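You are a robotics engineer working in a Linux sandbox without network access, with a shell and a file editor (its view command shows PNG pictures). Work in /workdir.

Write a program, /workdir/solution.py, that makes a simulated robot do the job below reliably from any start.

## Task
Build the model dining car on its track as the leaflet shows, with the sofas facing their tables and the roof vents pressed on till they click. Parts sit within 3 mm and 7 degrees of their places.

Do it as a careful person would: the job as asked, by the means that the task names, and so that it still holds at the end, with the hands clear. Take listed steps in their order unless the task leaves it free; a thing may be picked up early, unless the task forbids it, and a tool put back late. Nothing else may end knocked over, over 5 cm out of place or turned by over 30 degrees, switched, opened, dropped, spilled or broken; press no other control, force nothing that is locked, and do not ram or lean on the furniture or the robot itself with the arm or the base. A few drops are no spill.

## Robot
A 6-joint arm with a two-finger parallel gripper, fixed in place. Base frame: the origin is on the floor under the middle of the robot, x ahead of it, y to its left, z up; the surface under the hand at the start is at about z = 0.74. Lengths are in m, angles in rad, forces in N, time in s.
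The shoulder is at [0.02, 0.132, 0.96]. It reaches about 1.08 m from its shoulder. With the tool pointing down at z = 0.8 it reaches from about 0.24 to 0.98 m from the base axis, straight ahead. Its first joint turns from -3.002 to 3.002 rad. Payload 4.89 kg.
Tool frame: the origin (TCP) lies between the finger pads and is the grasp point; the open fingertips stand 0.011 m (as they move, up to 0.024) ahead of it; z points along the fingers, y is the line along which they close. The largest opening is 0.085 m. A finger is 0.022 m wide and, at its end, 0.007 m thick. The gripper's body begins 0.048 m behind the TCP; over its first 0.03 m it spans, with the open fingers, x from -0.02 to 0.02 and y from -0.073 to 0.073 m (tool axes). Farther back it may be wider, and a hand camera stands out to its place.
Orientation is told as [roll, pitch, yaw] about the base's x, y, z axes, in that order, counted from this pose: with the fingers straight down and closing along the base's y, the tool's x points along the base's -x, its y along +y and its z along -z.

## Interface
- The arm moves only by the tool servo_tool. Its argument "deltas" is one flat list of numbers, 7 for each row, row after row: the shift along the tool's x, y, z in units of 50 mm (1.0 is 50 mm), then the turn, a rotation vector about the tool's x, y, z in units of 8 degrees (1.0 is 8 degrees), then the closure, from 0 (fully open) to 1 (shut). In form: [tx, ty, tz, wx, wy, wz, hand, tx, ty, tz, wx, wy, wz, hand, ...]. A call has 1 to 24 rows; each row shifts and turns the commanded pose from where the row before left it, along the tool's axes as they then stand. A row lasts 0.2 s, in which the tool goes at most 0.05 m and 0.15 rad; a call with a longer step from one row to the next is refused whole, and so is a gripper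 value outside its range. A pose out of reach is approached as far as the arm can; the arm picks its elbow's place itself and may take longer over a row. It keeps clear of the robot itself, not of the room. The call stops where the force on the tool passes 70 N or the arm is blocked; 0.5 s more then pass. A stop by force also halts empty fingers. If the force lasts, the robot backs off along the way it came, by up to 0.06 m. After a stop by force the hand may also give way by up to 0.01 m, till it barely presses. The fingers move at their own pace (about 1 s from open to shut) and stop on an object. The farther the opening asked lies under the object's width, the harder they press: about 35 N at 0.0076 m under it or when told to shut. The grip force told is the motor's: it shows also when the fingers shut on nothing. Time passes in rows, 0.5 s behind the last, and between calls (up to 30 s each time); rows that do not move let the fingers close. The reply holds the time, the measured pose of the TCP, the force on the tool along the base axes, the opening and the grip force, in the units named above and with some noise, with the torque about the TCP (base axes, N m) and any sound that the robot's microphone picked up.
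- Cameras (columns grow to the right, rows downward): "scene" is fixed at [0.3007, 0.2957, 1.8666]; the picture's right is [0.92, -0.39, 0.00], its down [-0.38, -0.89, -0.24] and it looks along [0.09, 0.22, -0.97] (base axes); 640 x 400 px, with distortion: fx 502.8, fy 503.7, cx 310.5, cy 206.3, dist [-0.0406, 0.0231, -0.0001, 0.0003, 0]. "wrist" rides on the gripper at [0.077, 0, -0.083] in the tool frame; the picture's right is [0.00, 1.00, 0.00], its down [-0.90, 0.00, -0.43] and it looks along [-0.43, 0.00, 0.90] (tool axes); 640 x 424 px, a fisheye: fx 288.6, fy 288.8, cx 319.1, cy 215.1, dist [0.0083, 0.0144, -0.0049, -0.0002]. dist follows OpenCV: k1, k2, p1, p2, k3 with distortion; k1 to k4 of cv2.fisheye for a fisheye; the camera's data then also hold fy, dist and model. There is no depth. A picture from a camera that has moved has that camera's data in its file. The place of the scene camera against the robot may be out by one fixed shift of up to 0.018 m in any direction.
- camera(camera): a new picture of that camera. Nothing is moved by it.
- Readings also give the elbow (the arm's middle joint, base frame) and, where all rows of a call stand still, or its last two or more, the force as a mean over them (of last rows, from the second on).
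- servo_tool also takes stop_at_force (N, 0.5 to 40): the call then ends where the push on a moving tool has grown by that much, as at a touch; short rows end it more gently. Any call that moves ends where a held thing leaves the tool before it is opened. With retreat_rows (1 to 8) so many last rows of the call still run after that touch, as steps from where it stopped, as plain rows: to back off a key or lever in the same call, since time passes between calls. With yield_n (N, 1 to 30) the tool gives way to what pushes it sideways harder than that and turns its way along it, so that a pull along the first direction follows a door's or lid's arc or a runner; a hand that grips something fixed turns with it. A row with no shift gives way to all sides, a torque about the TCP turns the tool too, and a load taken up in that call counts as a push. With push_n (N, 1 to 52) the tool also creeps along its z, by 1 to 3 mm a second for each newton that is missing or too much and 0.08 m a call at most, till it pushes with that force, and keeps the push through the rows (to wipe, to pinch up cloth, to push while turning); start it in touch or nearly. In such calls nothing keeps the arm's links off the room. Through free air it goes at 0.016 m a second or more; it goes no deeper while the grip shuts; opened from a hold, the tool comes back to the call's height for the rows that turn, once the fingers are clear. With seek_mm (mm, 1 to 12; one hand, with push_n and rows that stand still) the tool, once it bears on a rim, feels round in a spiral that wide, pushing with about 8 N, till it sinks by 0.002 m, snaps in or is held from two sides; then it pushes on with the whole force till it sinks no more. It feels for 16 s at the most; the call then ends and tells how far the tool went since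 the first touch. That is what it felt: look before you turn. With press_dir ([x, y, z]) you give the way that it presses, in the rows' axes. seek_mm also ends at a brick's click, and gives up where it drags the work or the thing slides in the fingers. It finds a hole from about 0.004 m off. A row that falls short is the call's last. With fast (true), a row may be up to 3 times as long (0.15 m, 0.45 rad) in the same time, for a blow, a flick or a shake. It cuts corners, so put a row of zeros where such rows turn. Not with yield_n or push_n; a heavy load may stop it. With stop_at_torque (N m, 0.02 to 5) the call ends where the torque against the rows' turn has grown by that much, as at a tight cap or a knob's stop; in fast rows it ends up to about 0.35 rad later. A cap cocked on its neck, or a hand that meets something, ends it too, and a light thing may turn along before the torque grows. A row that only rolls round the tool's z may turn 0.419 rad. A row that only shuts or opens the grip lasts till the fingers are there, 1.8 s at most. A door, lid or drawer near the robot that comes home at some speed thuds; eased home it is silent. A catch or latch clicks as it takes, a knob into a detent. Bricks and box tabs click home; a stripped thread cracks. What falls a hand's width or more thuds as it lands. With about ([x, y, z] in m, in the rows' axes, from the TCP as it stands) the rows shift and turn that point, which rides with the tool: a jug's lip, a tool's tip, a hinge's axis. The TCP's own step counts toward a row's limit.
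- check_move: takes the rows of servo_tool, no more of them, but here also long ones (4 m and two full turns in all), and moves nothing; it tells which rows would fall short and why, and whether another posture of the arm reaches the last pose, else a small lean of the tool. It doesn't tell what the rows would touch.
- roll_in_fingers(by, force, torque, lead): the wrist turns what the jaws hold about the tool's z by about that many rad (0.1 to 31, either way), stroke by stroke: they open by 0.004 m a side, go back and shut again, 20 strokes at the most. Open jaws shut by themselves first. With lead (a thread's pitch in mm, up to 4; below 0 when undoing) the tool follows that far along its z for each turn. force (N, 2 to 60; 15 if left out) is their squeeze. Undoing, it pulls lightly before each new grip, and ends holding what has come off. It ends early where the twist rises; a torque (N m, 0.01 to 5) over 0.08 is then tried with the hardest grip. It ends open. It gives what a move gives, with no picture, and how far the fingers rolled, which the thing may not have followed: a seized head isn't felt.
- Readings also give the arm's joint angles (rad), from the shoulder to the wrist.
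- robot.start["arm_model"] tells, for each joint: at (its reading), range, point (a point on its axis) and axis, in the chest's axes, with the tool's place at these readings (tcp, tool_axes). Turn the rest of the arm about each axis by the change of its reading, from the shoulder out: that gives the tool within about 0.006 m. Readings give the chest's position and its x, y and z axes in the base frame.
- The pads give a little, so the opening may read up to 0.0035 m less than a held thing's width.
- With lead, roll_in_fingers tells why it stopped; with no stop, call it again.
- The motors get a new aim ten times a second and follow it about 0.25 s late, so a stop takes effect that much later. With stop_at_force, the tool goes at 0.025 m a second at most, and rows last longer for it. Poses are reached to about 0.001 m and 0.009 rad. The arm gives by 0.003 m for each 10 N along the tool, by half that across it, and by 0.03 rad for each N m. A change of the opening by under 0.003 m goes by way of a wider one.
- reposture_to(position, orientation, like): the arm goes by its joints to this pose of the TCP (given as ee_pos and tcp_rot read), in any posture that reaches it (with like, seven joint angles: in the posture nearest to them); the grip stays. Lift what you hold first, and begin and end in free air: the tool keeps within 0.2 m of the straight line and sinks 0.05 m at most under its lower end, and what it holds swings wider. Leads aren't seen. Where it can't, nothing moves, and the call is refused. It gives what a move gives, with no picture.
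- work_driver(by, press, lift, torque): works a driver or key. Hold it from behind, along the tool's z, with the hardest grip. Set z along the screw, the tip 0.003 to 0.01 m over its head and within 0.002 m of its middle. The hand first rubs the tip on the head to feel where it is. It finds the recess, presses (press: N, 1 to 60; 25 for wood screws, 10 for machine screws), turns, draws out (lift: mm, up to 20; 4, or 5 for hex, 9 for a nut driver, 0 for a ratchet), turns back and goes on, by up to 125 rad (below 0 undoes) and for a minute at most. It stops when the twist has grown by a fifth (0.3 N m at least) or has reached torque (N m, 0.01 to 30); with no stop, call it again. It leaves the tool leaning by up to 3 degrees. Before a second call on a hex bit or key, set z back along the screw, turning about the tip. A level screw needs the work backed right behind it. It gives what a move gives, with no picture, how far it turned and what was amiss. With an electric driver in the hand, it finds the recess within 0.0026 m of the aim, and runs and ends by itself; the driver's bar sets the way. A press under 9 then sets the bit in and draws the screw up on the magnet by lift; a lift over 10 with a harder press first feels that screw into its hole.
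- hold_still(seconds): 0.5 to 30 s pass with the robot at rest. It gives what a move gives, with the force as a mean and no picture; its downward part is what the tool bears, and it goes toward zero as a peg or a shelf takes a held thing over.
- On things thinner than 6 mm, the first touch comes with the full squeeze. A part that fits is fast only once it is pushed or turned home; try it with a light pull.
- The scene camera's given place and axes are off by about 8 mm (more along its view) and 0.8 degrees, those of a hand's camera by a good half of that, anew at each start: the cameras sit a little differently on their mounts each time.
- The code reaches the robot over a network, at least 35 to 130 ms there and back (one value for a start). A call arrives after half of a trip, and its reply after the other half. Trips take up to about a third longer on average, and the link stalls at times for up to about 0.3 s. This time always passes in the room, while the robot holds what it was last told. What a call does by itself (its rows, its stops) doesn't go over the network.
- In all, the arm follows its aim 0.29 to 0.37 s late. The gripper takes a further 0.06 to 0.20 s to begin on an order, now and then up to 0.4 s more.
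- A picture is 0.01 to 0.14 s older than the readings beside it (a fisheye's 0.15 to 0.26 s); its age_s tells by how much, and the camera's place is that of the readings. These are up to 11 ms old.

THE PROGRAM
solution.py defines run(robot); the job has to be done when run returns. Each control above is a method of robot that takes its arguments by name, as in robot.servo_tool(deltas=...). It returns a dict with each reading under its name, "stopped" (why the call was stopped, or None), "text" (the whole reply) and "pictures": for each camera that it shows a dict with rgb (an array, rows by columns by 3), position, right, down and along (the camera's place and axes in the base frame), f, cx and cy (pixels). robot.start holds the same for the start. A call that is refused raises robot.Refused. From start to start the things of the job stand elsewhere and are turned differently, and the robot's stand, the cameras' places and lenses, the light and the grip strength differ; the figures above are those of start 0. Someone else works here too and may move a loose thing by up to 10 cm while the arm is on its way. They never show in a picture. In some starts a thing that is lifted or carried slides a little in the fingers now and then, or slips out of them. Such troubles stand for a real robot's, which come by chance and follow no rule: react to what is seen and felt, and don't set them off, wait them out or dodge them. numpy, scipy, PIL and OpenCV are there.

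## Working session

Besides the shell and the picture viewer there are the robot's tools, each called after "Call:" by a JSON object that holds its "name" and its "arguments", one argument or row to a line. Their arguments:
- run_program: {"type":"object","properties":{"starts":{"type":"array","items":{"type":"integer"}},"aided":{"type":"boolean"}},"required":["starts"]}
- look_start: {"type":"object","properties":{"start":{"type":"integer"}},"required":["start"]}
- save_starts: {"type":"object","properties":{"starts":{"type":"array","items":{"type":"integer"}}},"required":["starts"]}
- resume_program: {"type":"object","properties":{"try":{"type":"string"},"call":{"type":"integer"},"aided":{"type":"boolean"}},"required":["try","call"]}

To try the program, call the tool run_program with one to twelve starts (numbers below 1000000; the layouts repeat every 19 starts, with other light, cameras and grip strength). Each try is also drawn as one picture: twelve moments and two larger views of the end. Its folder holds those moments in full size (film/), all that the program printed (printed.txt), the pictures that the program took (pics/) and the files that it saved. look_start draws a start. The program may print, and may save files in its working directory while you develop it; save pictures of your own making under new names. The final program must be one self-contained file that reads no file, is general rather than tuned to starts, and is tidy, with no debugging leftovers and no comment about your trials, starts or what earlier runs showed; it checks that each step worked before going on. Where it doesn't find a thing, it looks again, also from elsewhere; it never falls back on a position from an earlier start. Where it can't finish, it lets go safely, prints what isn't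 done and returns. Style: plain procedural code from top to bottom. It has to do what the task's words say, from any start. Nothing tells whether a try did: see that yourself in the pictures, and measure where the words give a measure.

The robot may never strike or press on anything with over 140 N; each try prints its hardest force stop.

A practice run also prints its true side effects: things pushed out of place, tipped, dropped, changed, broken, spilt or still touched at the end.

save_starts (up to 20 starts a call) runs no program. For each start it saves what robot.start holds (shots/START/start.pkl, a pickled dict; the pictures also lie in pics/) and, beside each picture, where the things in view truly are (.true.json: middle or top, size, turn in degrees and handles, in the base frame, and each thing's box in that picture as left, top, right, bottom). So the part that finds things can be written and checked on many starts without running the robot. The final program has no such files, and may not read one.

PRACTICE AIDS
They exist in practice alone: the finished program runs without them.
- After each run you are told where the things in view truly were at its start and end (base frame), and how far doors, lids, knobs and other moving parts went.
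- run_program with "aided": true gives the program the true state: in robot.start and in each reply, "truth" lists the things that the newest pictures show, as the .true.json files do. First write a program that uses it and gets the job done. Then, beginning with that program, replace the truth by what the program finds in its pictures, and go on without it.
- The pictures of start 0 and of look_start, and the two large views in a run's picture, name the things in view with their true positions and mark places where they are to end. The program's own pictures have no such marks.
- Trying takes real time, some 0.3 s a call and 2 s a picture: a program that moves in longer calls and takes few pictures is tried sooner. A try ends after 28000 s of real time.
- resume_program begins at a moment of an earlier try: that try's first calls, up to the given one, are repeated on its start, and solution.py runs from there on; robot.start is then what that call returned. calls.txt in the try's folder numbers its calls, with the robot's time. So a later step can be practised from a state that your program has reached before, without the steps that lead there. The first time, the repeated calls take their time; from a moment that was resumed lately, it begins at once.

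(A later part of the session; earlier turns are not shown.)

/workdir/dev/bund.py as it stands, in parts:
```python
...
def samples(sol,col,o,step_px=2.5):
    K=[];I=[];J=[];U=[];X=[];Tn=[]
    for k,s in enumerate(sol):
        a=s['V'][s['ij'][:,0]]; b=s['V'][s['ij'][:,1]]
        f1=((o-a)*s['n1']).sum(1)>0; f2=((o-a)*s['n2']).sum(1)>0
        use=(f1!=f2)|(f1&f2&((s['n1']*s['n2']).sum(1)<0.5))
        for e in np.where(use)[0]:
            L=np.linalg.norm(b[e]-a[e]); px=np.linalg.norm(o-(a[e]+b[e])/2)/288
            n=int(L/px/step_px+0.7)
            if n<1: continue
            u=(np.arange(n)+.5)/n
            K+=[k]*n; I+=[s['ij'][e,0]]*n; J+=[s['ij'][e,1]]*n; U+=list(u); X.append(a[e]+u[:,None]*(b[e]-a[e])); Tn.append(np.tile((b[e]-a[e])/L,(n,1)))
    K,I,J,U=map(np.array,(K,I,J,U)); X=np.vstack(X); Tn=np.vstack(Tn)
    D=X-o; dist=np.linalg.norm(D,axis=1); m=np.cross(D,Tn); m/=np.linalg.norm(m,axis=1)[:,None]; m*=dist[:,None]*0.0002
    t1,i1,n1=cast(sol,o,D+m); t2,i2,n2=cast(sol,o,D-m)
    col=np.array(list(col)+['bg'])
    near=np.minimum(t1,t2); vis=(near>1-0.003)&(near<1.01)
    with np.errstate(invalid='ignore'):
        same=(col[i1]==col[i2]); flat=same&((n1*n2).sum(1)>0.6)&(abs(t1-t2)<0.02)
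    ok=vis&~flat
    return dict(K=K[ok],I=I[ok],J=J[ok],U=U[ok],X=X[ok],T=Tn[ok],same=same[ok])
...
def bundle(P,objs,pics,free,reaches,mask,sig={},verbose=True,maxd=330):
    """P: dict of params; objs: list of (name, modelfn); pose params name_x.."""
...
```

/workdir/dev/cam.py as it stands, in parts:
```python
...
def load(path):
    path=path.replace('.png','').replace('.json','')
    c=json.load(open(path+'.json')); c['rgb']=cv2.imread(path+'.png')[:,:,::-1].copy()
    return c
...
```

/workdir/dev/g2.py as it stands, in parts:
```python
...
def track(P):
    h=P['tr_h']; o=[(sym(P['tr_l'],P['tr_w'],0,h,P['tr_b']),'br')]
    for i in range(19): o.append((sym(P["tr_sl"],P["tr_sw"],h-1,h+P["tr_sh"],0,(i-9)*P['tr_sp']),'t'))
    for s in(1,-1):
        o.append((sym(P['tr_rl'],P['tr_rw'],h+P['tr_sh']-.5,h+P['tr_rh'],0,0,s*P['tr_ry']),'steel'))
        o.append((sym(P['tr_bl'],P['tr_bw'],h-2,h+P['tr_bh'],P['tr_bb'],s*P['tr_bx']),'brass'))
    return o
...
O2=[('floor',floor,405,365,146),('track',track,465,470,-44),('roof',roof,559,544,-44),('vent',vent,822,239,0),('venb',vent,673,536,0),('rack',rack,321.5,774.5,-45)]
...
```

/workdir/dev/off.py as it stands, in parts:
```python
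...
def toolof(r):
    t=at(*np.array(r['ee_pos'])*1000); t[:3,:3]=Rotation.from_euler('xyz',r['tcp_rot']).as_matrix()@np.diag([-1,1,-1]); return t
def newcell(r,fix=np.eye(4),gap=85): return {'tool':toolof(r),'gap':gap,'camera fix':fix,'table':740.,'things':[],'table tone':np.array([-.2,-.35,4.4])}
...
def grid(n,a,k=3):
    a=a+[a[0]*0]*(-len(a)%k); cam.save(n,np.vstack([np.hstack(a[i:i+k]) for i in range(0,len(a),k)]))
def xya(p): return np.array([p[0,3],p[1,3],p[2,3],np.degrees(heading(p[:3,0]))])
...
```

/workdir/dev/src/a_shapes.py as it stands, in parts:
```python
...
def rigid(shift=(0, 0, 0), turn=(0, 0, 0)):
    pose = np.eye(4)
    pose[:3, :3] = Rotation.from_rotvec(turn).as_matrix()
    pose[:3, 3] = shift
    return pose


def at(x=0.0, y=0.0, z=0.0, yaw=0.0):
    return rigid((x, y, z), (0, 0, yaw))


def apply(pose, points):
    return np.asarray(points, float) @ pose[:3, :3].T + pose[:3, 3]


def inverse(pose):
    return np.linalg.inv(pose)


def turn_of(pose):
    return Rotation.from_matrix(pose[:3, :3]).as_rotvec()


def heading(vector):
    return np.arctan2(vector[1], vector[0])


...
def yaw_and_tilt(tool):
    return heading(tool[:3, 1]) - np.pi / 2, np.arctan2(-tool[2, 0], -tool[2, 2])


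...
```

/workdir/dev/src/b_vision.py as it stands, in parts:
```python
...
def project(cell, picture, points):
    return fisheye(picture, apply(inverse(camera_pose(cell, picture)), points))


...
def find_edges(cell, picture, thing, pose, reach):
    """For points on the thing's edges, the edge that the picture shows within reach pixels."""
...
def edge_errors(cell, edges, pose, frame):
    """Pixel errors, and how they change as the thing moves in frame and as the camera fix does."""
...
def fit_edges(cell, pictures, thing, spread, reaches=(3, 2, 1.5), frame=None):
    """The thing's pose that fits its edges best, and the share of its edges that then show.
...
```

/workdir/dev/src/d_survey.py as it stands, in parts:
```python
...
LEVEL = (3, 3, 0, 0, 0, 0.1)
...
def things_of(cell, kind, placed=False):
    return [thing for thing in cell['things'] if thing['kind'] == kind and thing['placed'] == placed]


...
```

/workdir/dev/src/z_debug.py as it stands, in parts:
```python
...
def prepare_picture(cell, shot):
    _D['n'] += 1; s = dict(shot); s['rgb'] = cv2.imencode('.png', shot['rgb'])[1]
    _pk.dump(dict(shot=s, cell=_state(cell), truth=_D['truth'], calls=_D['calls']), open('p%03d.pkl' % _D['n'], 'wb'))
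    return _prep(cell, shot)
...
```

Call:
{"name": "run_program", "arguments": {
  "starts": [0,15],
  "aided": true
}}

```text
start 0: the program ran to its end; ended at 198 s after 95 calls; force stops 0; side effects: none; picture: runs/011_start0/film.png
truly, at the start (base frame, m): bogie middle [0.188, 0.695, 0.755], turned 7.0 degrees; bogie middle [0.856, 0.302, 0.755], turned -71.0 degrees; carriage floor middle [0.405, 0.365, 0.781], turned 146.0 degrees; model sofa middle [0.309, 0.634, 0.754], turned -124.0 degrees; model sofa middle [0.286, 0.58, 0.754], turned 147.0 degrees; model sofa middle [0.622, 0.254, 0.754], turned -11.0 degrees; model sofa middle [0.657, 0.317, 0.754], turned 159.0 degrees; model table middle [0.378, 0.847, 0.75], turned -158.0 degrees; model table middle [0.251, 0.534, 0.75], turned 142.0 degrees; model counter middle [0.065, 0.66, 0.759], turned 31.0 degrees; carriage end middle [0.598, 0.154, 0.765], turned 78.0 degrees; carriage end middle [0.7, 0.21, 0.765], turned 175.0 degrees; window wall middle [0.304, 0.757, 0.771], turned -45.0 degrees; window wall middle [0.339, 0.792, 0.771], turned -45.0 degrees; carriage roof middle [0.559, 0.544, 0.748], turned -44.0 degrees; roof vent middle [0.673, 0.536, 0.747], turned -158.0 degrees
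truly, at the end (base frame, m): bogie middle [0.188, 0.695, 0.755], turned 7.0 degrees; bogie middle [0.856, 0.302, 0.755], turned -71.0 degrees; carriage floor middle [0.405, 0.365, 0.781], turned 146.0 degrees; model sofa middle [0.309, 0.634, 0.754], turned -124.0 degrees; model sofa middle [0.286, 0.58, 0.754], turned 147.0 degrees; model sofa middle [0.622, 0.254, 0.754], turned -11.0 degrees; model sofa middle [0.657, 0.317, 0.754], turned 159.0 degrees; model table middle [0.378, 0.847, 0.75], turned -158.0 degrees; model table middle [0.251, 0.534, 0.75], turned 142.0 degrees; model counter middle [0.065, 0.66, 0.759], turned 31.0 degrees; carriage end middle [0.598, 0.154, 0.765], turned 78.0 degrees; carriage end middle [0.7, 0.21, 0.765], turned 175.0 degrees; window wall middle [0.304, 0.757, 0.771], turned -45.0 degrees; window wall middle [0.339, 0.792, 0.771], turned -45.0 degrees; carriage roof middle [0.559, 0.544, 0.748], turned -44.0 degrees; roof vent middle [0.673, 0.536, 0.747], turned -158.0 degrees
56,320,-21|1.82) +end(598,158,-102|1.79) +end(700,216,-4|1.72) +vent(825,244,-6|1.59) +vent(668,537,-6|1.20)
[30 66s] p010 [ 566.  565. 1046. -135.] 2.0s +rack(321,774,-45|1.94) +bogie(856,302,109|1.69)
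[33 72s] p011 [ 174.  710. 1044. -104.] 1.5s +counter(65,660,31|1.89)
[37 81s] p012 [ 712.  173. 1046. -166.] 1.2s +table(847,682,45|1.33) +vent(830,240,-0|1.61) -vent(825,244,-6|1.59)
[41 90s] p013 [ 335.  725. 1045. -115.] 0.7s
[45 97s] p014 [ 726.  335. 1047. -155.] 1.2s +vent(677,536,0|1.35) -vent(673,537,-6|1.20)
[49 104s] p015 [ 386.  385. 1046. -135.] 2.0s +vent(674,536,3|1.51) -vent(677,536,0|1.35)
[52 111s] p016 [ 602.  526. 1045.  -64.] 1.7s
[56 118s] p017 [ 259.  711. 1045.  -36.] 0.9s
[60 127s] p018 [ 782.  170. 1046.  -93.] 0.9s
[64 135s] p019 [ 390.  698. 1046.  -45.] 0.9s
[68 142s] p020 [ 737.  310. 1046.  -83.] 1.9s +table(850,687,53|1.33) -table(847,682,45|1.33)
[72 150s] p021 [ 470.  387. 1046.  -66.] 1.2s
[76 158s] p022 [ 506.  590. 1046.  155.] 1.3s
[80 166s] p023 [  89.  711. 1046. -171.] 1.5s +table(449,822,-6|1.24)
[84 175s] p024 [ 626.  174. 1045.  121.] 1.3s
[88 183s] p025 [ 273.  752. 1046.  175.] 1.2s
[91 190s] p026 [ 712.  365. 1047.  133.] 1.0s
[95 197s] p027 [ 301.  386. 1046.  158.] 1.4s +table(531,90,36|1.42)
[95 197s] fix [ 0.15  0.5  -7.12 -2.26 -6.01  3.09] table 740.75 real 232
    bogie [187.85 695.05 740.75   7.17] 1.39 False
    bogie [855.49 302.4  740.75 109.24] 1.69 False
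    counter [ 64.81 659.45 740.75  33.12] 1.89 False
    end [ 597.46  152.26  740.75 -101.57] 1.79 False
    end [702.14 210.45 740.75  -4.76] 1.72 False
    floor [404.02 365.1  740.75 145.68] 1.76 False
    leaflet [596.63 686.76 740.75 -38.97] 1.41 False
    rack [322.35 774.96 740.75 -45.06] 1.94 False
    roof [562.19 548.8  740.75 135.96] 1.55 False
    sofa [286.05 580.05 740.75 -31.87] 1.92 False
    sofa [621.36 254.67 740.75 168.17] 1.88 False
    sofa [308.37 634.33 740.75  55.29] 1.83 False
    sofa [657.14 316.98 740.75 -21.99] 1.82 False
    table [250.39 534.   740.75 142.75] 1.90 False
    table [378.5  846.61 740.75  21.63] 1.70 False
    table [849.74 687.47 740.75  52.82] 1.33 False
    table [449.46 821.54 740.75  -6.21] 1.24 False
    table [530.66  89.59 740.75  36.11] 1.42 False
    track [470.56 470.61 740.75 -44.99] 1.61 True
    vent [829.83 239.61 740.75   0.22] 1.61 False
    vent [672.83 536.2  740.75   3.02] 1.51 False
    wall [304.65 757.3  746.75 -45.06] 1.94 False
    wall [340.04 792.62 746.75 -45.06] 1.94 False

start 15: the program ran to its end; ended at 241 s after 120 calls; force stops 0; side effects: none; picture: runs/011_start15/film.png
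truly, at the start (base frame, m): bogie middle [0.23, 0.574, 0.755], turned -25.0 degrees; bogie middle [0.89, 0.394, 0.755], turned -156.0 degrees; carriage floor middle [0.426, 0.398, 0.781], turned 120.0 degrees; model sofa middle [0.21, 0.728, 0.754], turned 111.0 degrees; model sofa middle [0.481, 0.946, 0.754], turned -75.0 degrees; model sofa middle [0.692, 0.236, 0.754], turned -55.0 degrees; model sofa middle [0.678, 0.085, 0.754], turned 174.0 degrees; model table middle [0.469, 0.725, 0.75], turned -152.0 degrees; model table middle [0.294, 0.635, 0.75], turned -112.0 degrees; model counter middle [0.331, 0.675, 0.759], turned 60.0 degrees; carriage end middle [0.572, 0.209, 0.765], turned -145.0 degrees; carriage end middle [0.744, 0.298, 0.765], turned -61.0 degrees; window wall middle [0.3, 0.81, 0.771], turned -37.0 degrees; window wall middle [0.33, 0.85, 0.771], turned -37.0 degrees; carriage roof middle [0.65, 0.558, 0.748], turned -45.0 degrees; roof vent middle [0.678, 0.365, 0.747], turned 92.0 degrees
truly, at the end (base frame, m): bogie middle [0.23, 0.574, 0.755], turned -25.0 degrees; bogie middle [0.89, 0.394, 0.755], turned -156.0 degrees; carriage floor middle [0.426, 0.398, 0.781], turned 120.0 degrees; model sofa middle [0.21, 0.728, 0.754], turned 111.0 degrees; model sofa middle [0.481, 0.946, 0.754], turned -75.0 degrees; model sofa middle [0.692, 0.236, 0.754], turned -55.0 degrees; model sofa middle [0.678, 0.085, 0.754], turned 174.0 degrees; model table middle [0.469, 0.725, 0.75], turned -152.0 degrees; model table middle [0.294, 0.635, 0.75], turned -112.0 degrees; model counter middle [0.331, 0.675, 0.759], turned 60.0 degrees; carriage end middle [0.572, 0.209, 0.765], turned -145.0 degrees; carriage end middle [0.744, 0.298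, 0.765], turned -61.0 degrees; window wall middle [0.3, 0.81, 0.771], turned -37.0 degrees; window wall middle [0.33, 0.85, 0.771], turned -37.0 degrees; carriage roof middle [0.65, 0.558, 0.748], turned -45.0 degrees; roof vent middle [0.678, 0.365, 0.747], turned 92.0 degrees
s +floor(434,403,120|1.53) +vent(681,369,-0|1.68) +vent(658,156,-6|1.50) -vent(664,154,-6|1.76) -vent(686,367,6|1.68)
[55 112s] p016 [ 566.  566. 1046. -136.] 2.5s +rack(317,833,-38|1.28) +vent(678,364,-0|1.64) -rack(323,840,-37|1.44) -vent(681,369,-0|1.68)
[59 120s] p017 [ 210.  748. 1045. -106.] 0.9s
[63 128s] p018 [ 746.  208. 1045. -164.] 1.0s +vent(661,148,-6|1.22)
[67 136s] p019 [ 349.  719. 1045. -116.] 1.3s
[71 144s] p020 [ 721.  346. 1045. -154.] 1.3s +sofa(678,85,-7|1.77) +vent(656,148,-0|1.81) -sofa(685,89,-9|1.68) -vent(661,148,-6|1.22) -vent(658,156,-6|1.50)
[75 151s] p021 [ 421.  420. 1045. -135.] 1.7s +floor(427,397,119|1.78) -floor(434,403,120|1.53)
[78 157s] p022 [ 601.  528. 1046.  -64.] 1.2s +sofa(473,955,15|1.14) +vent(678,365,-0|1.82) -vent(679,363,0|1.64) -sofa(483,945,106|1.80)
[81 163s] p023 [ 293.  745. 1046.  -37.] 1.4s +sofa(483,945,105|1.83) -sofa(473,955,15|1.14)
[86 173s] p024 [ 776.  194. 1045.  -91.] 1.3s
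[90 181s] p025 [ 400.  692. 1046.  -46.] 1.0s
[94 188s] p026 [ 732.  322. 1045.  -82.] 1.4s
[97 193s] p027 [ 505.  421. 1045.  -66.] 1.4s
[101 202s] p028 [ 523.  605. 1045.  155.] 1.3s
[105 210s] p029 [ 125.  748. 1045. -174.] 1.2s -vent(656,148,0|1.81)
[109 218s] p030 [ 661.  209. 1044.  123.] 1.0s +vent(655,147,-0|1.79)
[113 226s] p031 [ 291.  745. 1046.  174.] 1.7s
[117 235s] p032 [ 707.  376. 1045.  133.] 1.5s
[120 241s] p033 [ 337.  422. 1045.  157.] 1.8s
[120 241s] fix [ 2.93 -3.81 -7.94  5.5  -5.24  0.02] table 740.05 real 283
    bogie [231.48 574.67 740.05 155.09] 1.44 False
    bogie [889.27 393.02 740.05  24.25] 1.52 False
    counter [332.21 675.46 740.05  60.2 ] 1.74 False
    end [572.82 210.36 740.05  34.12] 1.71 False
    end [742.89 299.93 740.05 118.38] 1.67 False
    floor [426.16 397.37 740.05 119.37] 1.78 False
    leaflet [625.1  719.6  740.05 -47.43] 1.41 False
    rack [315.88 830.02 740.05 -37.37] 1.28 False
    roof [651.12 558.06 740.05 134.6 ] 1.33 False
    sofa [209.91 728.35 740.05 -68.74] 1.80 False
    sofa [691.47 235.36 740.05 124.77] 1.73 False
    sofa [676.83  84.73 740.05  -7.31] 1.77 False
    sofa [482.72 944.76 740.05 105.01] 1.83 False
    table [294.74 635.54 740.05  67.54] 1.92 False
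    table [469.85 724.77 740.05  27.38] 1.75 False
    track [506.12 505.75 740.05 -45.24] 1.61 True
    vent [678.   365.2  740.05   0.3 ] 1.82 False
    vent [654.83 147.38 740.05  -0.02] 1.79 False
    wall [300.71 810.15 746.05 -37.37] 1.28 False
    wall [331.06 849.88 746.05 -37.37] 1.28 False
```

```bash
cd /workdir/dev; cat >> off.py <<'E'
def loadp(run,n):
    d=pickle.load(open(glob.glob(f'/workdir/runs/{run}/p{n:03d}.pkl')[0],'rb')); d['shot']['rgb']=cv2.imdecode(d['shot']['rgb'],1); cell=d['cell']; cell['truth']=d['truth']; cell['calls']=d['calls']
    return cell,prepare_picture(cell,d['shot']),d['shot']
def v6(p): return np.r_[p[:3,3],turn_of(p)*1000]
def errdraw(cell,pic,thing,pose=None,z=3,box=None,size=600):
    pose=thing['pose'] if pose is None else pose
    e=find_edges(cell,pic,thing,pose,1.5); r,_=edge_errors(cell,e,pose,pose); uv=project(cell,pic,apply(pose,e['points']))
    ctr=(uv.min(0)+uv.max(0))/2 if box is None else np.array(box)
    if z is None: z=size/(np.ptp(uv,axis=0).max()+24)
    M=np.array([[z,0,size/2-z*ctr[0]],[0,z,size/2-z*ctr[1]]])
    im=cv2.warpAffine((255*(pic['image']/255.)**.6).astype(np.uint8),M,(size,size),flags=cv2.INTER_CUBIC)
    for u,x,w in zip(uv,r,e['weights']):
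        p=M@[*u,1]; cv2.circle(im,(int(p[0]*16),int(p[1]*16)),20,(0,0,255) if w<0.1 else (0,255,255) if abs(x)<0.4 else (255,0,0),-1,cv2.LINE_AA,4)
    return im
E
cat > /tmp/m.py <<'E'
exec(open('/workdir/dev/off.py').read())
for run,ns in (('011_start0',range(3,10)),('011_start15',range(8,15))):
    print(open(f'/workdir/runs/{run}/printed.txt').read()[:900])
    last,_,_=loadp(run,20)
    for n in range(2,16):
        cell,pic,shot=loadp(run,n)
        if cell['tool'][2,3]>950: continue
        cell['camera fix']=last['camera fix']; tr=last['track']; cell['things']=last['things']
        p,q=fit_edges(cell,[pic],tr,(5,5,5,.02,.02,.05),(2,1.5,1.5))
        p2,q2=fit_edges(cell,[pic],tr,(5,5,0,0,0,.05),(2,1.5,1.5))
        print(n,np.degrees(yaw_and_tilt(cell['tool'])).round(),v6(inverse(tr['pose'])@p),'%.2f'%q,v6(inverse(tr['pose'])@p2)[[0,1,5]],shot.get('age_s'),'mount',v6(inverse(cell['tool'])@pic['given']))
E
python /tmp/m.py
```

```text
[3 3s] p002 [ 572.  370. 1046. -147.] 7.8s +track(470,471,135|1.61) +floor(405,366,146|1.76) +roof(559,547,136|1.55) +leaflet(597,687,-39|1.41) +bogie(190,690,6|1.39) +table(253,532,143|1.90) +table(377,843,22|1.70) +sofa(288,578,-33|1.92) +sofa(622,258,169|1.88) +sofa(310,632,55|1.83) +sofa(656,320,-21|1.82) +end(598,158,-102|1.79) +end(700,216,-4|1.72) +vent(825,244,-6|1.59) +vent(668,537,-6|1.20)
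[30 66s] p010 [ 566.  565. 1046. -135.] 2.0s +rack(321,774,-45|1.94) +bogie(856,302,109|1.69)
[33 72s] p011 [ 174.  710. 1044. -104.] 1.5s +counter(65,660,31|1.89)
[37 81s] p012 [ 712.  173. 1046. -166.] 1.2s +table(847,682,45|1.33) +vent(830,240,-0|1.61) -vent(825,244,-6|1.59)
[41 90s] p013 [ 335.  725. 1045. -115.] 0.7s
[45 97s] p014 [ 726.  335. 1047. -155.] 1.2s +vent(677,536,0|1.35) -vent(673,537,-6|1.20)
[49 104s] p015 [ 386.  385. 1046. -135.] 2.0s +vent(674,536,3|1.51) -vent(677,536,0
3 [33. -0.] [-0.06 -0.09  0.18 -1.41  1.13  0.55] 0.88 [-0.07 -0.02  0.18] 0.181 mount [  76.3     0.09  -83.25 -349.23 -348.54 1543.43]
4 [34. 23.] [ 0.05 -0.57 -0.13 -9.7   0.89  0.87] 0.76 [ 0.03 -0.54 -0.22] 0.178 mount [  75.94    0.12  -82.93 -346.86 -348.81 1544.  ]
5 [ 33. -26.] [0.09 0.   0.05 0.12 1.23 0.15] 0.97 [ 0.06 -0.    0.25] 0.164 mount [  76.61   -0.02  -83.42 -349.05 -348.25 1543.7 ]
6 [-246.    0.] [ 0.04  0.04  0.05  1.28  0.73 -0.04] 0.96 [ 0.04  0.02 -0.15] 0.181 mount [  76.62   -0.74  -83.16 -349.8  -348.54 1542.27]
7 [-177.    0.] [-0.05 -0.06 -0.03  1.87  0.93 -0.48] 0.90 [-0.06 -0.07 -0.18] 0.191 mount [  76.89   -0.38  -83.01 -348.28 -348.88 1544.09]
8 [-46.   0.] [ 0.07 -0.03 -0.02 -1.45  0.45 -0.34] 0.97 [ 0.07 -0.01 -0.32] 0.181 mount [  76.57    0.51  -83.21 -347.41 -349.01 1544.35]
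9 [-116.   -0.] [-0.03  0.01 -0.18 -1.33 -0.22  0.6 ] 0.89 [-0.02  0.1   0.51] 0.178 mount [  77.41    0.21  -83.12 -348.73 -349.1  1544.62]
[3 4s] p002 [ 315.  735. 1044. -113.] 4.2s +track(508,514,135|1.61) +rack(320,837,-38|1.44) +roof(651,565,136|1.38) +bogie(235,581,155|1.44) +counter(336,683,60|1.74) +table(298,644,67|1.92) +table(471,732,26|1.75) +sofa(486,950,107|1.80) +sofa(216,735,-68|1.80)
[7 14s] p003 [ 563.  570. 1046. -135.] 2.7s +bogie(890,400,24|1.48) +sofa(696,246,126|1.72) +end(746,309,119|1.67) +vent(683,372,-0|1.68)
[10 21s] p004 [ 211.  757. 1046. -106.] 1.5s +leaflet(625,720,-47|1.41)
[14 30s] p005 [ 747.  217. 1044. -164.] 2.2s +bogie(897,393,25|1.52) +sofa(701,237,125|1.73) +sofa(687,88,-7|1.68) +end(585,211,35|1.71) +end(752,300,119|1.67) +vent(688,364,6|1.81) -bogie(890,400,24|1.48) -sofa(696,246,126|1.72) -end(746,309,119|1.67) -vent(683,372,-0|1.68)
[18 39s] p006 [ 347.  721. 1045. -116.] 1.2s -vent(688,364,6|1.81)
[22 47s] p007 [ 719.  352. 1045. -154.] 1.9s +roof(660,560,134|1.33) +vent(664,154,-
9 [34. -0.] [ 0.02 -0.05  0.04 -2.25  0.27  0.25] 0.88 [ 0.02 -0.01  0.15] 0.191 mount [  76.33   -0.12  -83.35 -347.16 -348.73 1543.99]
10 [34. 23.] [ 0.25  0.13  0.08 -9.64  1.59  0.23] 0.73 [ 0.24  0.24 -2.3 ] 0.202 mount [  75.81   -0.06  -82.87 -347.76 -348.98 1544.61]
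11 [ 34. -26.] [-0.09 -0.03 -0.07 -1.86 -0.99  0.46] 0.95 [-0.07  0.01  0.36] 0.202 mount [  76.18   -0.09  -83.29 -348.67 -348.9  1543.58]
12 [-246.    0.] [ 0.02  0.07  0.18 -0.29  0.44 -0.72] 0.96 [-0.02  0.1  -0.79] 0.201 mount [  76.75   -0.83  -83.53 -349.54 -348.95 1545.03]
13 [-177.   -0.] [ 0.07  0.   -0.09  2.28  0.08 -0.14] 0.88 [ 0.07  0.01 -0.11] 0.185 mount [  77.41   -0.55  -83.15 -349.7  -348.63 1543.62]
14 [-46.  -0.] [-0.01 -0.14 -0.17 -4.68 -1.11 -0.69] 0.96 [-0.06 -0.06 -0.67] 0.213 mount [  77.07    0.72  -83.15 -347.64 -350.07 1543.55]
15 [-115.   -0.] [ 0.03 -0.09 -0.08 -0.95 -0.41  0.47] 0.86 [ 0.03 -0.04  0.3 ] 0.197 mount [  77.41    0.58  -83.15 -348.59 -350.27 1544.53]
```

```bash
cd /workdir/dev; cat > /tmp/m.py <<'E'
exec(open('/workdir/dev/off.py').read())
def giv(shot):
    g=at(*np.array(shot['position'])*1000); g[:3,:3]=Rotation.from_matrix(np.array([shot['right'],shot['down'],shot['along']]).T).as_matrix(); return g
M=rigid((77,0,-83),(0,0,0)); a=np.radians(25.45); M[:3,:3]=np.array([[0,1,0],[-np.cos(a),0,-np.sin(a)],[-np.sin(a),0,np.cos(a)]]).T
def show(tag,tool,g):
    e=g@inverse(M); d=e[:3,3]-tool[:3,3]; r=Rotation.from_matrix(e[:3,:3]@tool[:3,:3].T).as_rotvec()*1000
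    az=heading(tool[:3,3]); Rz=at(yaw=-az)[:3,:3]
    print(tag,tool[:3,3].round(),np.degrees(yaw_and_tilt(tool)).round(),'d',d,'radial',Rz@d,'rot',Rz@r)
for s in range(0,39,3):
    d=pickle.load(open(f'/workdir/shots/{s}/start.pkl','rb')); show(s,toolof(d),giv(d['pictures']['wrist']))
for f in sorted(glob.glob('/workdir/runs/011_start0/p*.pkl'))[:18]:
    d=pickle.load(open(f,'rb')); show(f[-8:-4],d['cell']['tool'],giv(d['shot']))
for f in sorted(glob.glob('/workdir/runs/008_start0/*.pkl')):
    d=pickle.load(open(f,'rb')); show(f[-9:-4],toolof(d),giv(d))
E
python /tmp/m.py
```

```text
0 [ 422.  250. 1048.] [ 0. -0.] d [0.51 0.28 0.01] radial [ 0.58 -0.02  0.01] rot [ 0.37 -0.33 -0.78]
3 [473. 423. 995.] [ 0. -0.] d [ 0.66 -0.59  0.15] radial [ 0.1  -0.88  0.15] rot [-1.46 -1.35  0.38]
6 [ 360.  536. 1029.] [ 0. -0.] d [0.74 0.05 0.64] radial [ 0.45 -0.59  0.64] rot [-0.43 -0.33  0.57]
9 [ 106.  449. 1005.] [ 0. -0.] d [ 0.63 -0.69  0.03] radial [-0.53 -0.78  0.03] rot [-0.4  -0.07  0.1 ]
12 [ 520.  133. 1081.] [ 0. -0.] d [-0.65 -0.12  0.25] radial [-0.66  0.04  0.25] rot [-1.1  -0.37 -0.53]
15 [ 270.  551. 1024.] [ 0. -0.] d [ 0.82 -0.24  0.21] radial [ 0.14 -0.84  0.21] rot [-0.29  0.17 -1.53]
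18 [ 260.  551. 1039.] [ 0. -0.] d [0.02 0.71 0.23] radial [0.65 0.28 0.23] rot [0.8  0.48 0.19]
21 [ 326.  486. 1066.] [ 0. -0.] d [ 0.41 -0.32  0.31] radial [-0.04 -0.52  0.31] rot [-0.35  0.26 -1.15]
24 [ 473.  367. 1045.] [ 0. -0.] d [ 0.76 -0.23  0.16] radial [ 0.46 -0.64  0.16] rot [-0.    0.62  0.08]
27 [ 221.  554. 1006.] [ 0. -0.] d [ 0.26 -0.62  0.16] radial [-0.47 -0.47  0.16] rot [-0.63 -0.48 -0.43]
30 [412. 421. 991.] [ 0. -0.] d [0.82 0.23 0.41] radial [ 0.74 -0.42  0.41] rot [ 0.24 -2.3   1.04]
33 [ 73. 565. 982.] [ 0. -0.] d [ 0.02 -0.08  0.13] radial [-0.08 -0.03  0.13] rot [ 1.08 -1.08  0.22]
36 [416. 430. 983.] [ 0. -0.] d [-0.12 -0.64  0.18] radial [-0.54 -0.36  0.18] rot [-0.06  0.37 -0.23]
p001 [ 422.  250. 1048.] [ 0. -0.] d [0.51 0.28 0.01] radial [ 0.58 -0.02  0.01] rot [ 0.37 -0.33 -0.78]
p002 [ 572.  370. 1046.] [33.  0.] d [ 0.45  0.28 -0.07] radial [ 0.53 -0.01 -0.07] rot [ 0.35  0.29 -1.52]
p003 [471. 471. 865.] [33. -0.] d [0.58 0.48 0.3 ] radial [ 0.75 -0.07  0.3 ] rot [ 0.48 -0.75 -0.81]
p004 [436. 447. 856.] [34. 23.] d [0.85 0.48 0.29] radial [ 0.93 -0.27  0.29] rot [-0.07  0.76 -1.8 ]
p005 [509. 496. 854.] [ 33. -26.] d [0.5  0.28 0.21] radial [ 0.55 -0.15  0.21] rot [ 0.16 -0.36 -1.24]
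p006 [470. 471. 865.] [-246.    0.] d [0.41 0.69 0.24] radial [0.77 0.2  0.24] rot [1.26 0.3  0.35]
p007 [472. 471. 865.] [-177.    0.] d [-0.16  0.5   0.02] radial [0.24 0.46 0.02] rot [ 0.16  0.13 -1.58]
p008 [470. 471. 865.] [-46.   0.] d [ 0.51 -0.08  0.19] radial [ 0.3  -0.42  0.19] rot [ 0.29  0.59 -1.91]
p009 [470. 470. 865.] [-116.   -0.] d [0.22 0.3  0.17] radial [0.36 0.06 0.17] rot [-0.42  0.49 -2.1 ]
p010 [ 566.  565. 1046.] [45. -0.] d [0.22 0.13 0.24] radial [ 0.25 -0.06  0.24] rot [ 0.58  0.07 -0.58]
p011 [ 174.  710. 1044.] [76. -0.] d [0.31 0.52 0.02] radial [ 0.58 -0.18  0.02] rot [ 2.   -1.52 -1.96]
p012 [ 712.  173. 1046.] [14.  0.] d [0.77 0.47 0.09] radial [0.86 0.27 0.09] rot [ 1.07  0.6  -0.42]
p013 [ 335.  725. 1045.] [65. -0.] d [0.47 0.46 0.08] radial [ 0.61 -0.24  0.08] rot [ 0.55 -0.99 -1.44]
p014 [ 726.  335. 1047.] [25. -0.] d [0.62 0.38 0.22] radial [0.72 0.09 0.22] rot [-0.31 -0.35 -1.85]
p015 [ 386.  385. 1046.] [45.  0.] d [0.62 0.55 0.42] radial [ 0.83 -0.05  0.42] rot [-0.13 -1.08 -0.66]
p016 [ 602.  526. 1045.] [-244.   -0.] d [0.58 0.39 0.18] radial [ 0.69 -0.09  0.18] rot [ 0.71 -0.49 -0.49]
p017 [ 259.  711. 1045.] [-216.   -0.] d [0.34 0.61 0.16] radial [ 0.69 -0.11  0.16] rot [ 1.92 -0.85 -1.64]
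p018 [ 782.  170. 1046.] [87. -0.] d [0.51 0.73 0.13] radial [0.65 0.6  0.13] rot [ 1.71 -0.24 -1.01]
fing0 [800.  20. 800.] [ 0. -0.] d [0.61 0.59 0.31] radial [0.62 0.58 0.31] rot [ 0.39 -0.11 -0.54]
fing1 [800.  20. 799.] [ 0. -0.] d [0.4  0.37 0.3 ] radial [0.41 0.36 0.3 ] rot [ 0.51 -0.02 -0.88]
fing2 [799.  19. 800.] [ 0. -0.] d [0.52 0.58 0.42] radial [0.53 0.57 0.42] rot [ 0.79 -0.25 -1.14]
fing3 [801.  20. 800.] [ 0. -0.] d [0.54 0.26 0.43] radial [0.54 0.25 0.43] rot [ 0.47 -0.46 -1.  ]
fing4 [800.  22. 800.] [ 0. -0.] d [ 0.44 -0.05 -0.06] radial [ 0.44 -0.06 -0.06] rot [ 0.19 -0.5  -0.9 ]
fing5 [800.  19. 800.] [0. 0.] d [0.58 0.49 0.17] radial [0.59 0.47 0.17] rot [ 0.42  1.04 -0.59]
fing6 [800.  20. 801.] [0. 0.] d [0.72 0.24 0.11] radial [0.72 0.22 0.11] rot [ 0.31  0.56 -1.14]
fing7 [799.  19. 800.] [-0.  0.] d [0.36 0.23 0.05] radial [0.37 0.22 0.05] rot [ 0.78  0.   -1.31]
0/hb0 [856. 302. 771.] [-71.  -0.] d [0.5  0.22 0.18] radial [0.54 0.05 0.18] rot [-1.11  1.27 -0.74]
0/hb1 [855. 302. 772.] [-71.  -0.] d [1.02 0.25 0.26] radial [ 1.04 -0.1   0.26] rot [-0.86  0.9  -0.77]
0/hb2 [859. 302. 831.] [-71.  -0.] d [ 0.34 -0.25  0.07] radial [ 0.24 -0.35  0.07] rot [-0.99  0.92 -0.5 ]
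0/hb3 [549. 392. 805.] [-45.  -0.] d [0.51 0.25 0.25] radial [ 0.56 -0.09  0.25] rot [ 0.9   0.74 -1.16]
0/hb4 [549. 392. 793.] [-45.  -0.] d [ 0.65  0.1  -0.03] radial [ 0.59 -0.29 -0.03] rot [-0.13  0.46 -0.99]
0/hb5 [550. 393. 830.] [-45.   0.] d [ 0.62  0.23 -0.  ] radial [ 0.64 -0.17 -0.  ] rot [0.57 1.79 0.11]
```

```bash
cd /workdir/dev; cat > /tmp/m.py <<'E'
exec(open('/workdir/dev/off.py').read())
last,_,_=loadp('011_start0',20); ims=[]
for n in (4,5):
    cell,pic,shot=loadp('011_start0',n); cell['camera fix']=last['camera fix']; cell['things']=last['things']
    ims.append(errdraw(cell,pic,last['track'],z=3.5,box=(320,200)))
def old(n):
    c=pickle.load(open(glob.glob(f'/workdir/runs/00[458]_start0/{n}.pkl')[0],'rb')); cell=newcell(c,last['camera fix'],c.get('gap',.085)*1000); cell['table']=740.6; cell['things']=last['things']; return cell,prepare_picture(cell,c)
for n,k,xy in (('roofB1','roof',(559,544)),('sofa0','sofa',(309,634)),('sofa1','sofa',(309,634)),('end21','sofa',(622,254))):
    cell,pic=old(n); t=min(things_of(cell,k),key=lambda t:np.linalg.norm(t['pose'][:2,3]-xy)); t['pose'],q=fit_edges(cell,[pic],t,LEVEL,(8,4,2,1.5)); print(n,xya(t['pose']),q)
    ims.append(errdraw(cell,pic,t,z=None if k=='sofa' else 3,box=None if k=='sofa' else (320,200)))
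grid('/tmp/a.png',ims,3)
E
python /tmp/m.py
```

```text
roofB1 [559.38 544.94 740.75 136.01] 1.0
sofa0 [309.06 634.22 740.75  55.86] 0.9876543209876543
sofa1 [309.42 634.15 740.75  56.17] 0.9353732679571424
end21 [622.32 254.41 740.75 169.01] 0.5979317682129996
```

View /tmp/a.png

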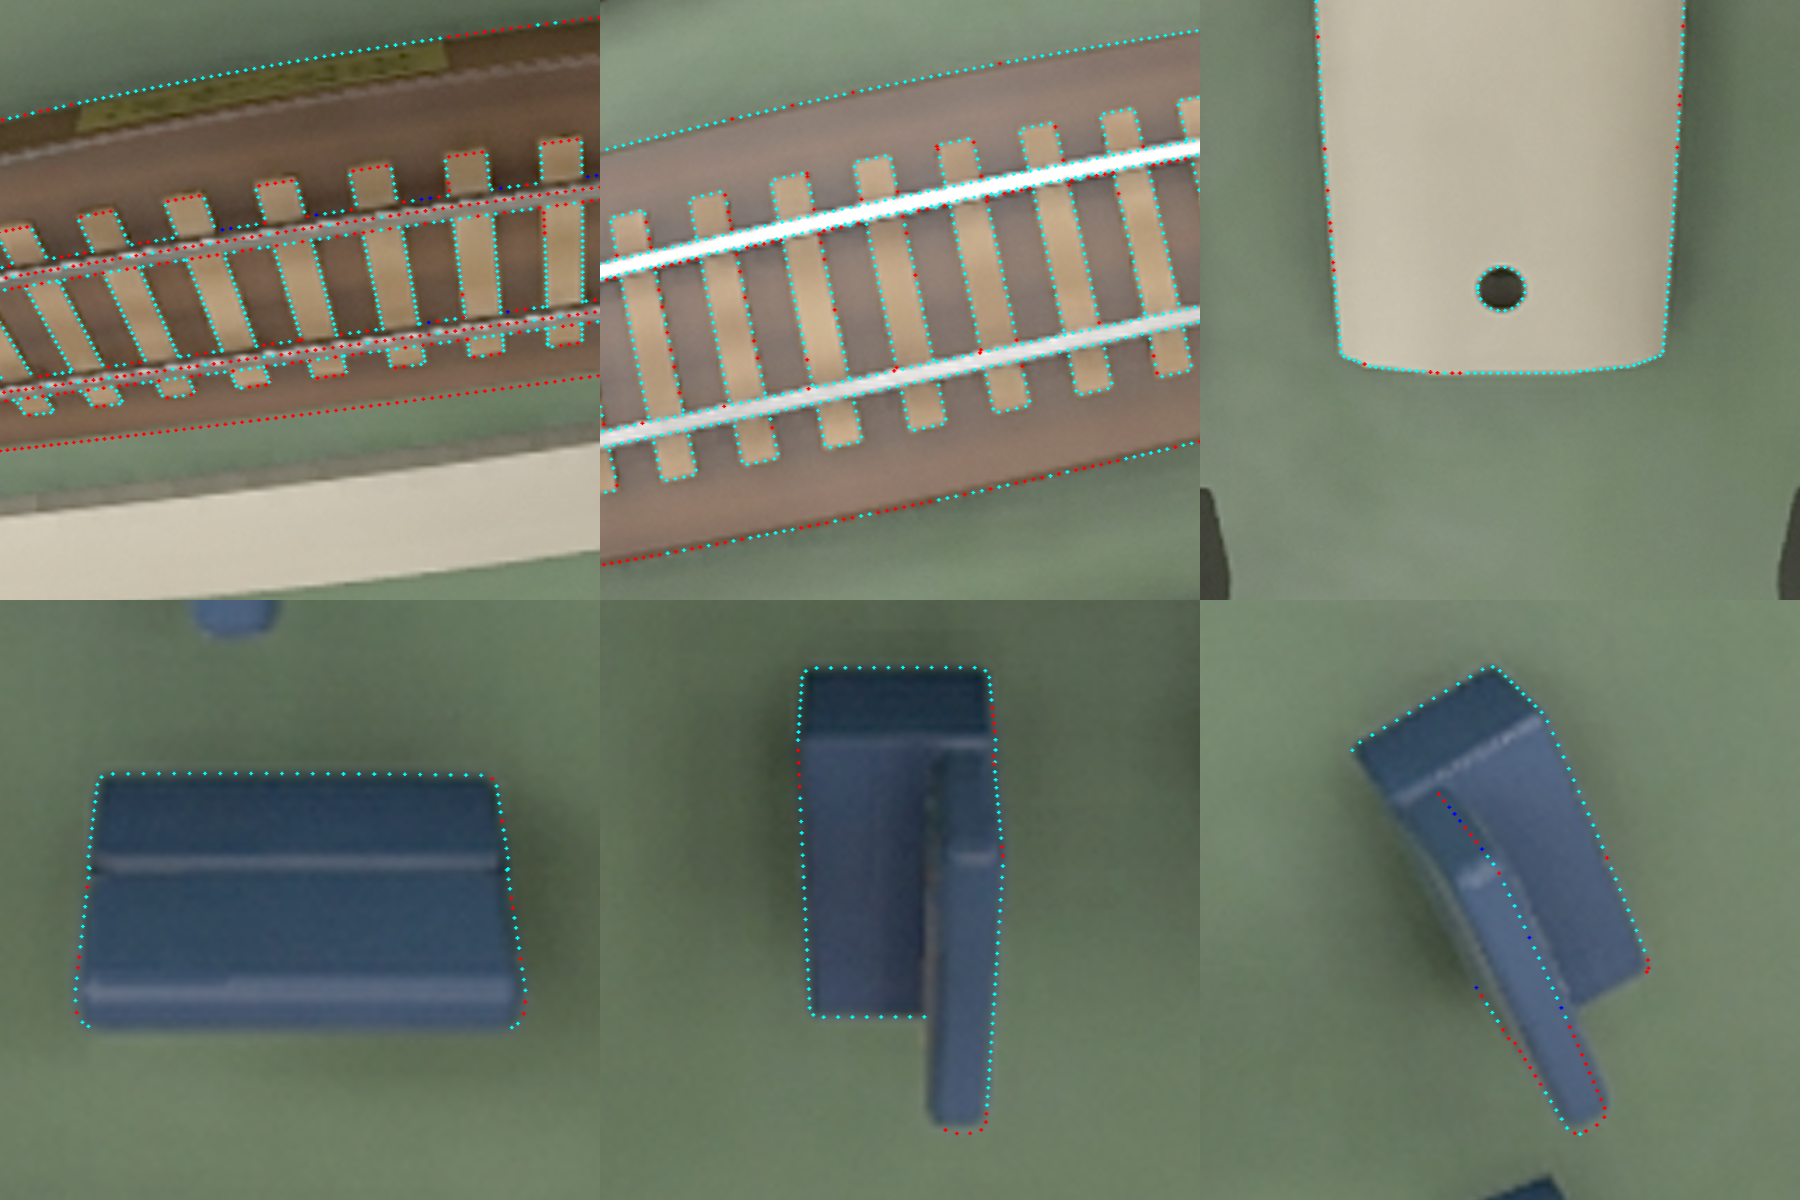

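```bash
cd /workdir/dev; sed -i 's/vis=(near>1-0.003)&(near<1.01)/vis=np.maximum(t1,t2)>0.995/' bund.py; sed -n 1,30p g1.py | cut -c1-260; cat > g5.py <<'E'
from g2 import *
import g1,g2
P,_=pickle.load(open('P2.pkl','rb'))
for n in('sofa','sofb','sofc','sofd'): P[n+'_a']+=180
P.update(so_x0=-8.8,so_x1=-4,so_h=29,z0=740.2,so_b2=.8)
def track2(P): return [(v,c) for v,c in track(P)]
objs2=[(n,f) for n,f,*_ in O2]; pose2=[n+s for n,*_ in O2 for s in('_x','_y','_a') if not(n[:3]=='ven' and s=='_a')]
bv={k:0.15 for k in list(shape)+list(shape2) if k.endswith(('_b','_b2','_rb','_bb'))}
for k in('co_h','ta_h','so_h0','en_h','bo_h','fl_h','tr_h','ro_h'): P[k]+=.3
obs,sd=bundle(P,objs+objs2,pics,camk+pose+pose2+list(shape)+list(shape2),[2,1.5,1.5],mask,sig={**{k:.5 for k in [*shape,*shape2]},**bv},maxd=230)
print(' '.join(f'{k}={P[k]:.2f}' for k in camk+list(shape)+list(shape2)))
pickle.dump((P,obs),open('P3.pkl','wb'))
E
time python g5.py
```

```text
from bund import *
pics=loadpics(['../runs/004_start0/*.pkl','../runs/005_start0/*.pkl']); mask=fingermask(pics)
def sym(a,b,z0,z1,bv=0,x=0,y=0): return block(x-a/2,x+a/2,y-b/2,y+b/2,z0,z1,bv)
def counter(P): return [(sym(P['co_l'],P['co_w'],0,P['co_h'],P['co_b']),'red'),(turned(0,0,[(P['co_r'],P['co_h']-.5),(P['co_r'],P['co_h1']),(P['co_r2'],P['co_h2'])]),'brass')]
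def table(P): return [(sym(P['ta_l'],P['ta_w'],P['ta_h0'],P['ta_h'],P['ta_b']),'w'),(sym(P['ta_l2'],P['ta_w2'],0,P['ta_h0']+.2),'w')]
def sofa(P): return [(sym(P['so_l'],P['so_w'],0,P['so_h0'],P['so_b']),'b'),(block(P['so_x0'],P['so_x1'],-P['so_w2']/2,P['so_w2']/2,P['so_h0']-1,P['so_h'],P['so_b2']),'b')]
def end(P):
    L,W,H=P['en_l']/2,P['en_w']/2,P['en_h']; xs=P['en_xs']; y0,y1=P['en_y0'],P['en_y1']; h=P['en_hole']/2
    return [(block(-L,xs,-W,W,0,H),'p'),(block(0,L,-y0,y0,0,H),'p'),(block(0,L,y1,W,0,H),'p'),(block(0,L,-W,-y1,0,H),'p'),(block(-P['en_gx'],-L+1,-P['en_gw']/2,P['en_gw']/2,P['en_g0'],P['en_g1'],0.6),'g'),(block(P['en_hx']-h,P['en_hx']+h,-h,h,H-1,H+0.02),'k')]
def bogie(P): return [(sym(P['bo_l'],P['bo_w'],P['bo_h0'],P['bo_h'],P['bo_b']),'k'),(turned(0,0,[(P['bo_r'],P['bo_h']-.5),(P['bo_r'],P['bo_h1']),(P['bo_r2'],P['bo_h2'])]),'brass'),(sym(P['bo_l2'],P['bo_w2'],P['bo_z2'],P['bo_h0']+.3),'k'),(sym(P['bo_l3'],2,P['b
shape=dict(co_l=22,co_w=36,co_h=24,co_b=.6,co_r=6,co_h1=33,co_r2=2,co_h2=39,ta_l=24,ta_w=36,ta_h0=18,ta_h=21,ta_b=.5,ta_l2=13,ta_w2=33,so_l=18,so_w=36,so_h0=12,so_b=.8,so_x0=-9,so_x1=-4,so_w2=36,so_h=29,so_b2=1,
 en_l=26,en_w=58,en_h=50,en_xs=6.5,en_y0=21.2,en_y1=26.4,en_hole=7,en_gx=16,en_gw=24,en_g0=2,en_g1=46,en_hx=0,bo_l=66,bo_w=44,bo_h0=19,bo_h=21,bo_b=.4,bo_r=4,bo_h1=28,bo_r2=2,bo_h2=30,bo_l2=62,bo_w2=28,bo_z2=2,bo_l3=62,bo_z3=5,bo_y3=21)
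P=dict(shape,cx=0,cy=0,cz=0,rx=0,ry=0,rz=0,z0=740,df=0,du=0,dv=0)
O=[('counter',counter,65,660,31),('table',table,251,534,142),('sofa',sofa,309,634,-124),('sofb',sofa,286,580,147),('sofc',sofa,622,254,-11),('sofd',sofa,657,317,159),('end',end,598,154,-102),('enb',end,700,210,-5),('bogie',bogie,188,695,7),('bogib',bogie,856,3
pose=[]
for n,f,x,y,a in O: P.update({n+'_x':x,n+'_y':y,n+'_a':a}); pose+=[n+'_x',n+'_y',n+'_a']
P['end_y']-=1.5; P['enb_x']+=1.5
objs=[(n,f) for n,f,*_ in O]; camk=['cx','cy','cz','rx','ry','rz']
if __name__=='__main__':
    bundle(P,objs,pics,camk,[12,8,5],mask,sig=dict(rx=10,ry=10,rz=10)); print({k:round(P[k],2) for k in camk})
    bundle(P,objs,pics,camk+pose+['z0'],[4,3],mask,sig=dict(rx=10,ry=10,rz=10))
    obs,sd=bundle(P,objs,pics,camk+pose+['z0']+list(shape),[4,3,2,2,1.5],mask,sig=dict(rx=10,ry=10,rz=10,**{k:0.2 for k in shape if '_b' in k}))
    print(' '.join(f'{k}={P[k]:.2f}' for k in sd))
    pickle.dump(P,open('P1.pkl','wb'))
    grid('/tmp/a.png',[overlay(pics,obs,n,o,None) for n,o in [('counter0',0),('table1',1),('sofa1',2),('end21',7),('bogie1',8),('bogie0',8)]])
reach 2 n 43295 med 0.217
reach 1.5 n 43374 med 0.211
reach 1.5 n 43437 med 0.211
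cx=0.14 cy=0.14 cz=-6.34 rx=-2.78 ry=-6.42 rz=3.41 co_l=21.56 co_w=35.69 co_h=23.89 co_b=0.56 co_r=5.94 co_h1=34.87 co_r2=2.49 co_h2=38.44 ta_l=23.67 ta_w=35.65 ta_h0=19.69 ta_h=21.28 ta_b=0.75 ta_l2=11.64 ta_w2=33.63 so_l=17.86 so_w=35.77 so_h0=13.07 so_b=0.71 so_x0=-8.72 so_x1=-3.20 so_w2=35.37 so_h=28.82 so_b2=0.99 en_l=24.78 en_w=57.78 en_h=49.85 en_xs=5.68 en_y0=20.95 en_y1=26.11 en_hole=6.97 en_gx=16.47 en_gw=24.39 en_g0=2.38 en_g1=44.02 en_hx=-0.02 bo_l=65.74 bo_w=45.84 bo_h0=19.66 bo_h=21.76 bo_b=0.06 bo_r=3.90 bo_h1=28.54 bo_r2=2.31 bo_h2=30.20 bo_l2=65.53 bo_w2=28.63 bo_z2=4.39 bo_l3=59.45 bo_z3=8.14 bo_y3=21.53 fl_l=299.64 fl_w=57.74 fl_h=9.74 fl_x1=46.04 fl_x2=72.05 fl_x3=98.03 fl_rl=4.82 fl_rw=17.71 fl_rh=5.19 fl_rb=1.04 fl_el=5.77 fl_ew=33.75 fl_eh=5.36 fl_xr=137.50 fl_r=2.92 fl_h1=81.24 fl_r2=1.69 fl_h2=82.99 fl_hl=9.37 fl_hw=9.37 fl_xh=112.05 tr_l=349.64 tr_w=89.28 tr_h=17.18 tr_b=2.36 tr_sl=7.78 tr_sw=57.77 tr_sh=0.59 tr_sp=18.00 tr_rl=339.53 tr_rw=3.20 tr_rh=3.71 tr_ry=17.49 tr_bl=19.63 tr_bw=11.77 tr_bh=15.73 tr_bb=1.24 tr_bx=112.12 ro_l=305.85 ro_w=57.51 ro_h0=8.08 ro_y1=22.54 ro_h1=12.39 ro_y2=10.48 ro_h=14.75 ro_x=137.52 ro_r=3.90 ve_r=8.55 ve_h1=10.65 ve_r2=3.89 ve_h=14.86 ra_l=279.66 ra_w=83.92 ra_h=19.40 wa_l=261.56 wa_w=4.16 wa_h=55.41 wa_b=0.57 wa_y=24.99
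real	0m45.954s
user	0m48.783s
sys	0m3.113s
```

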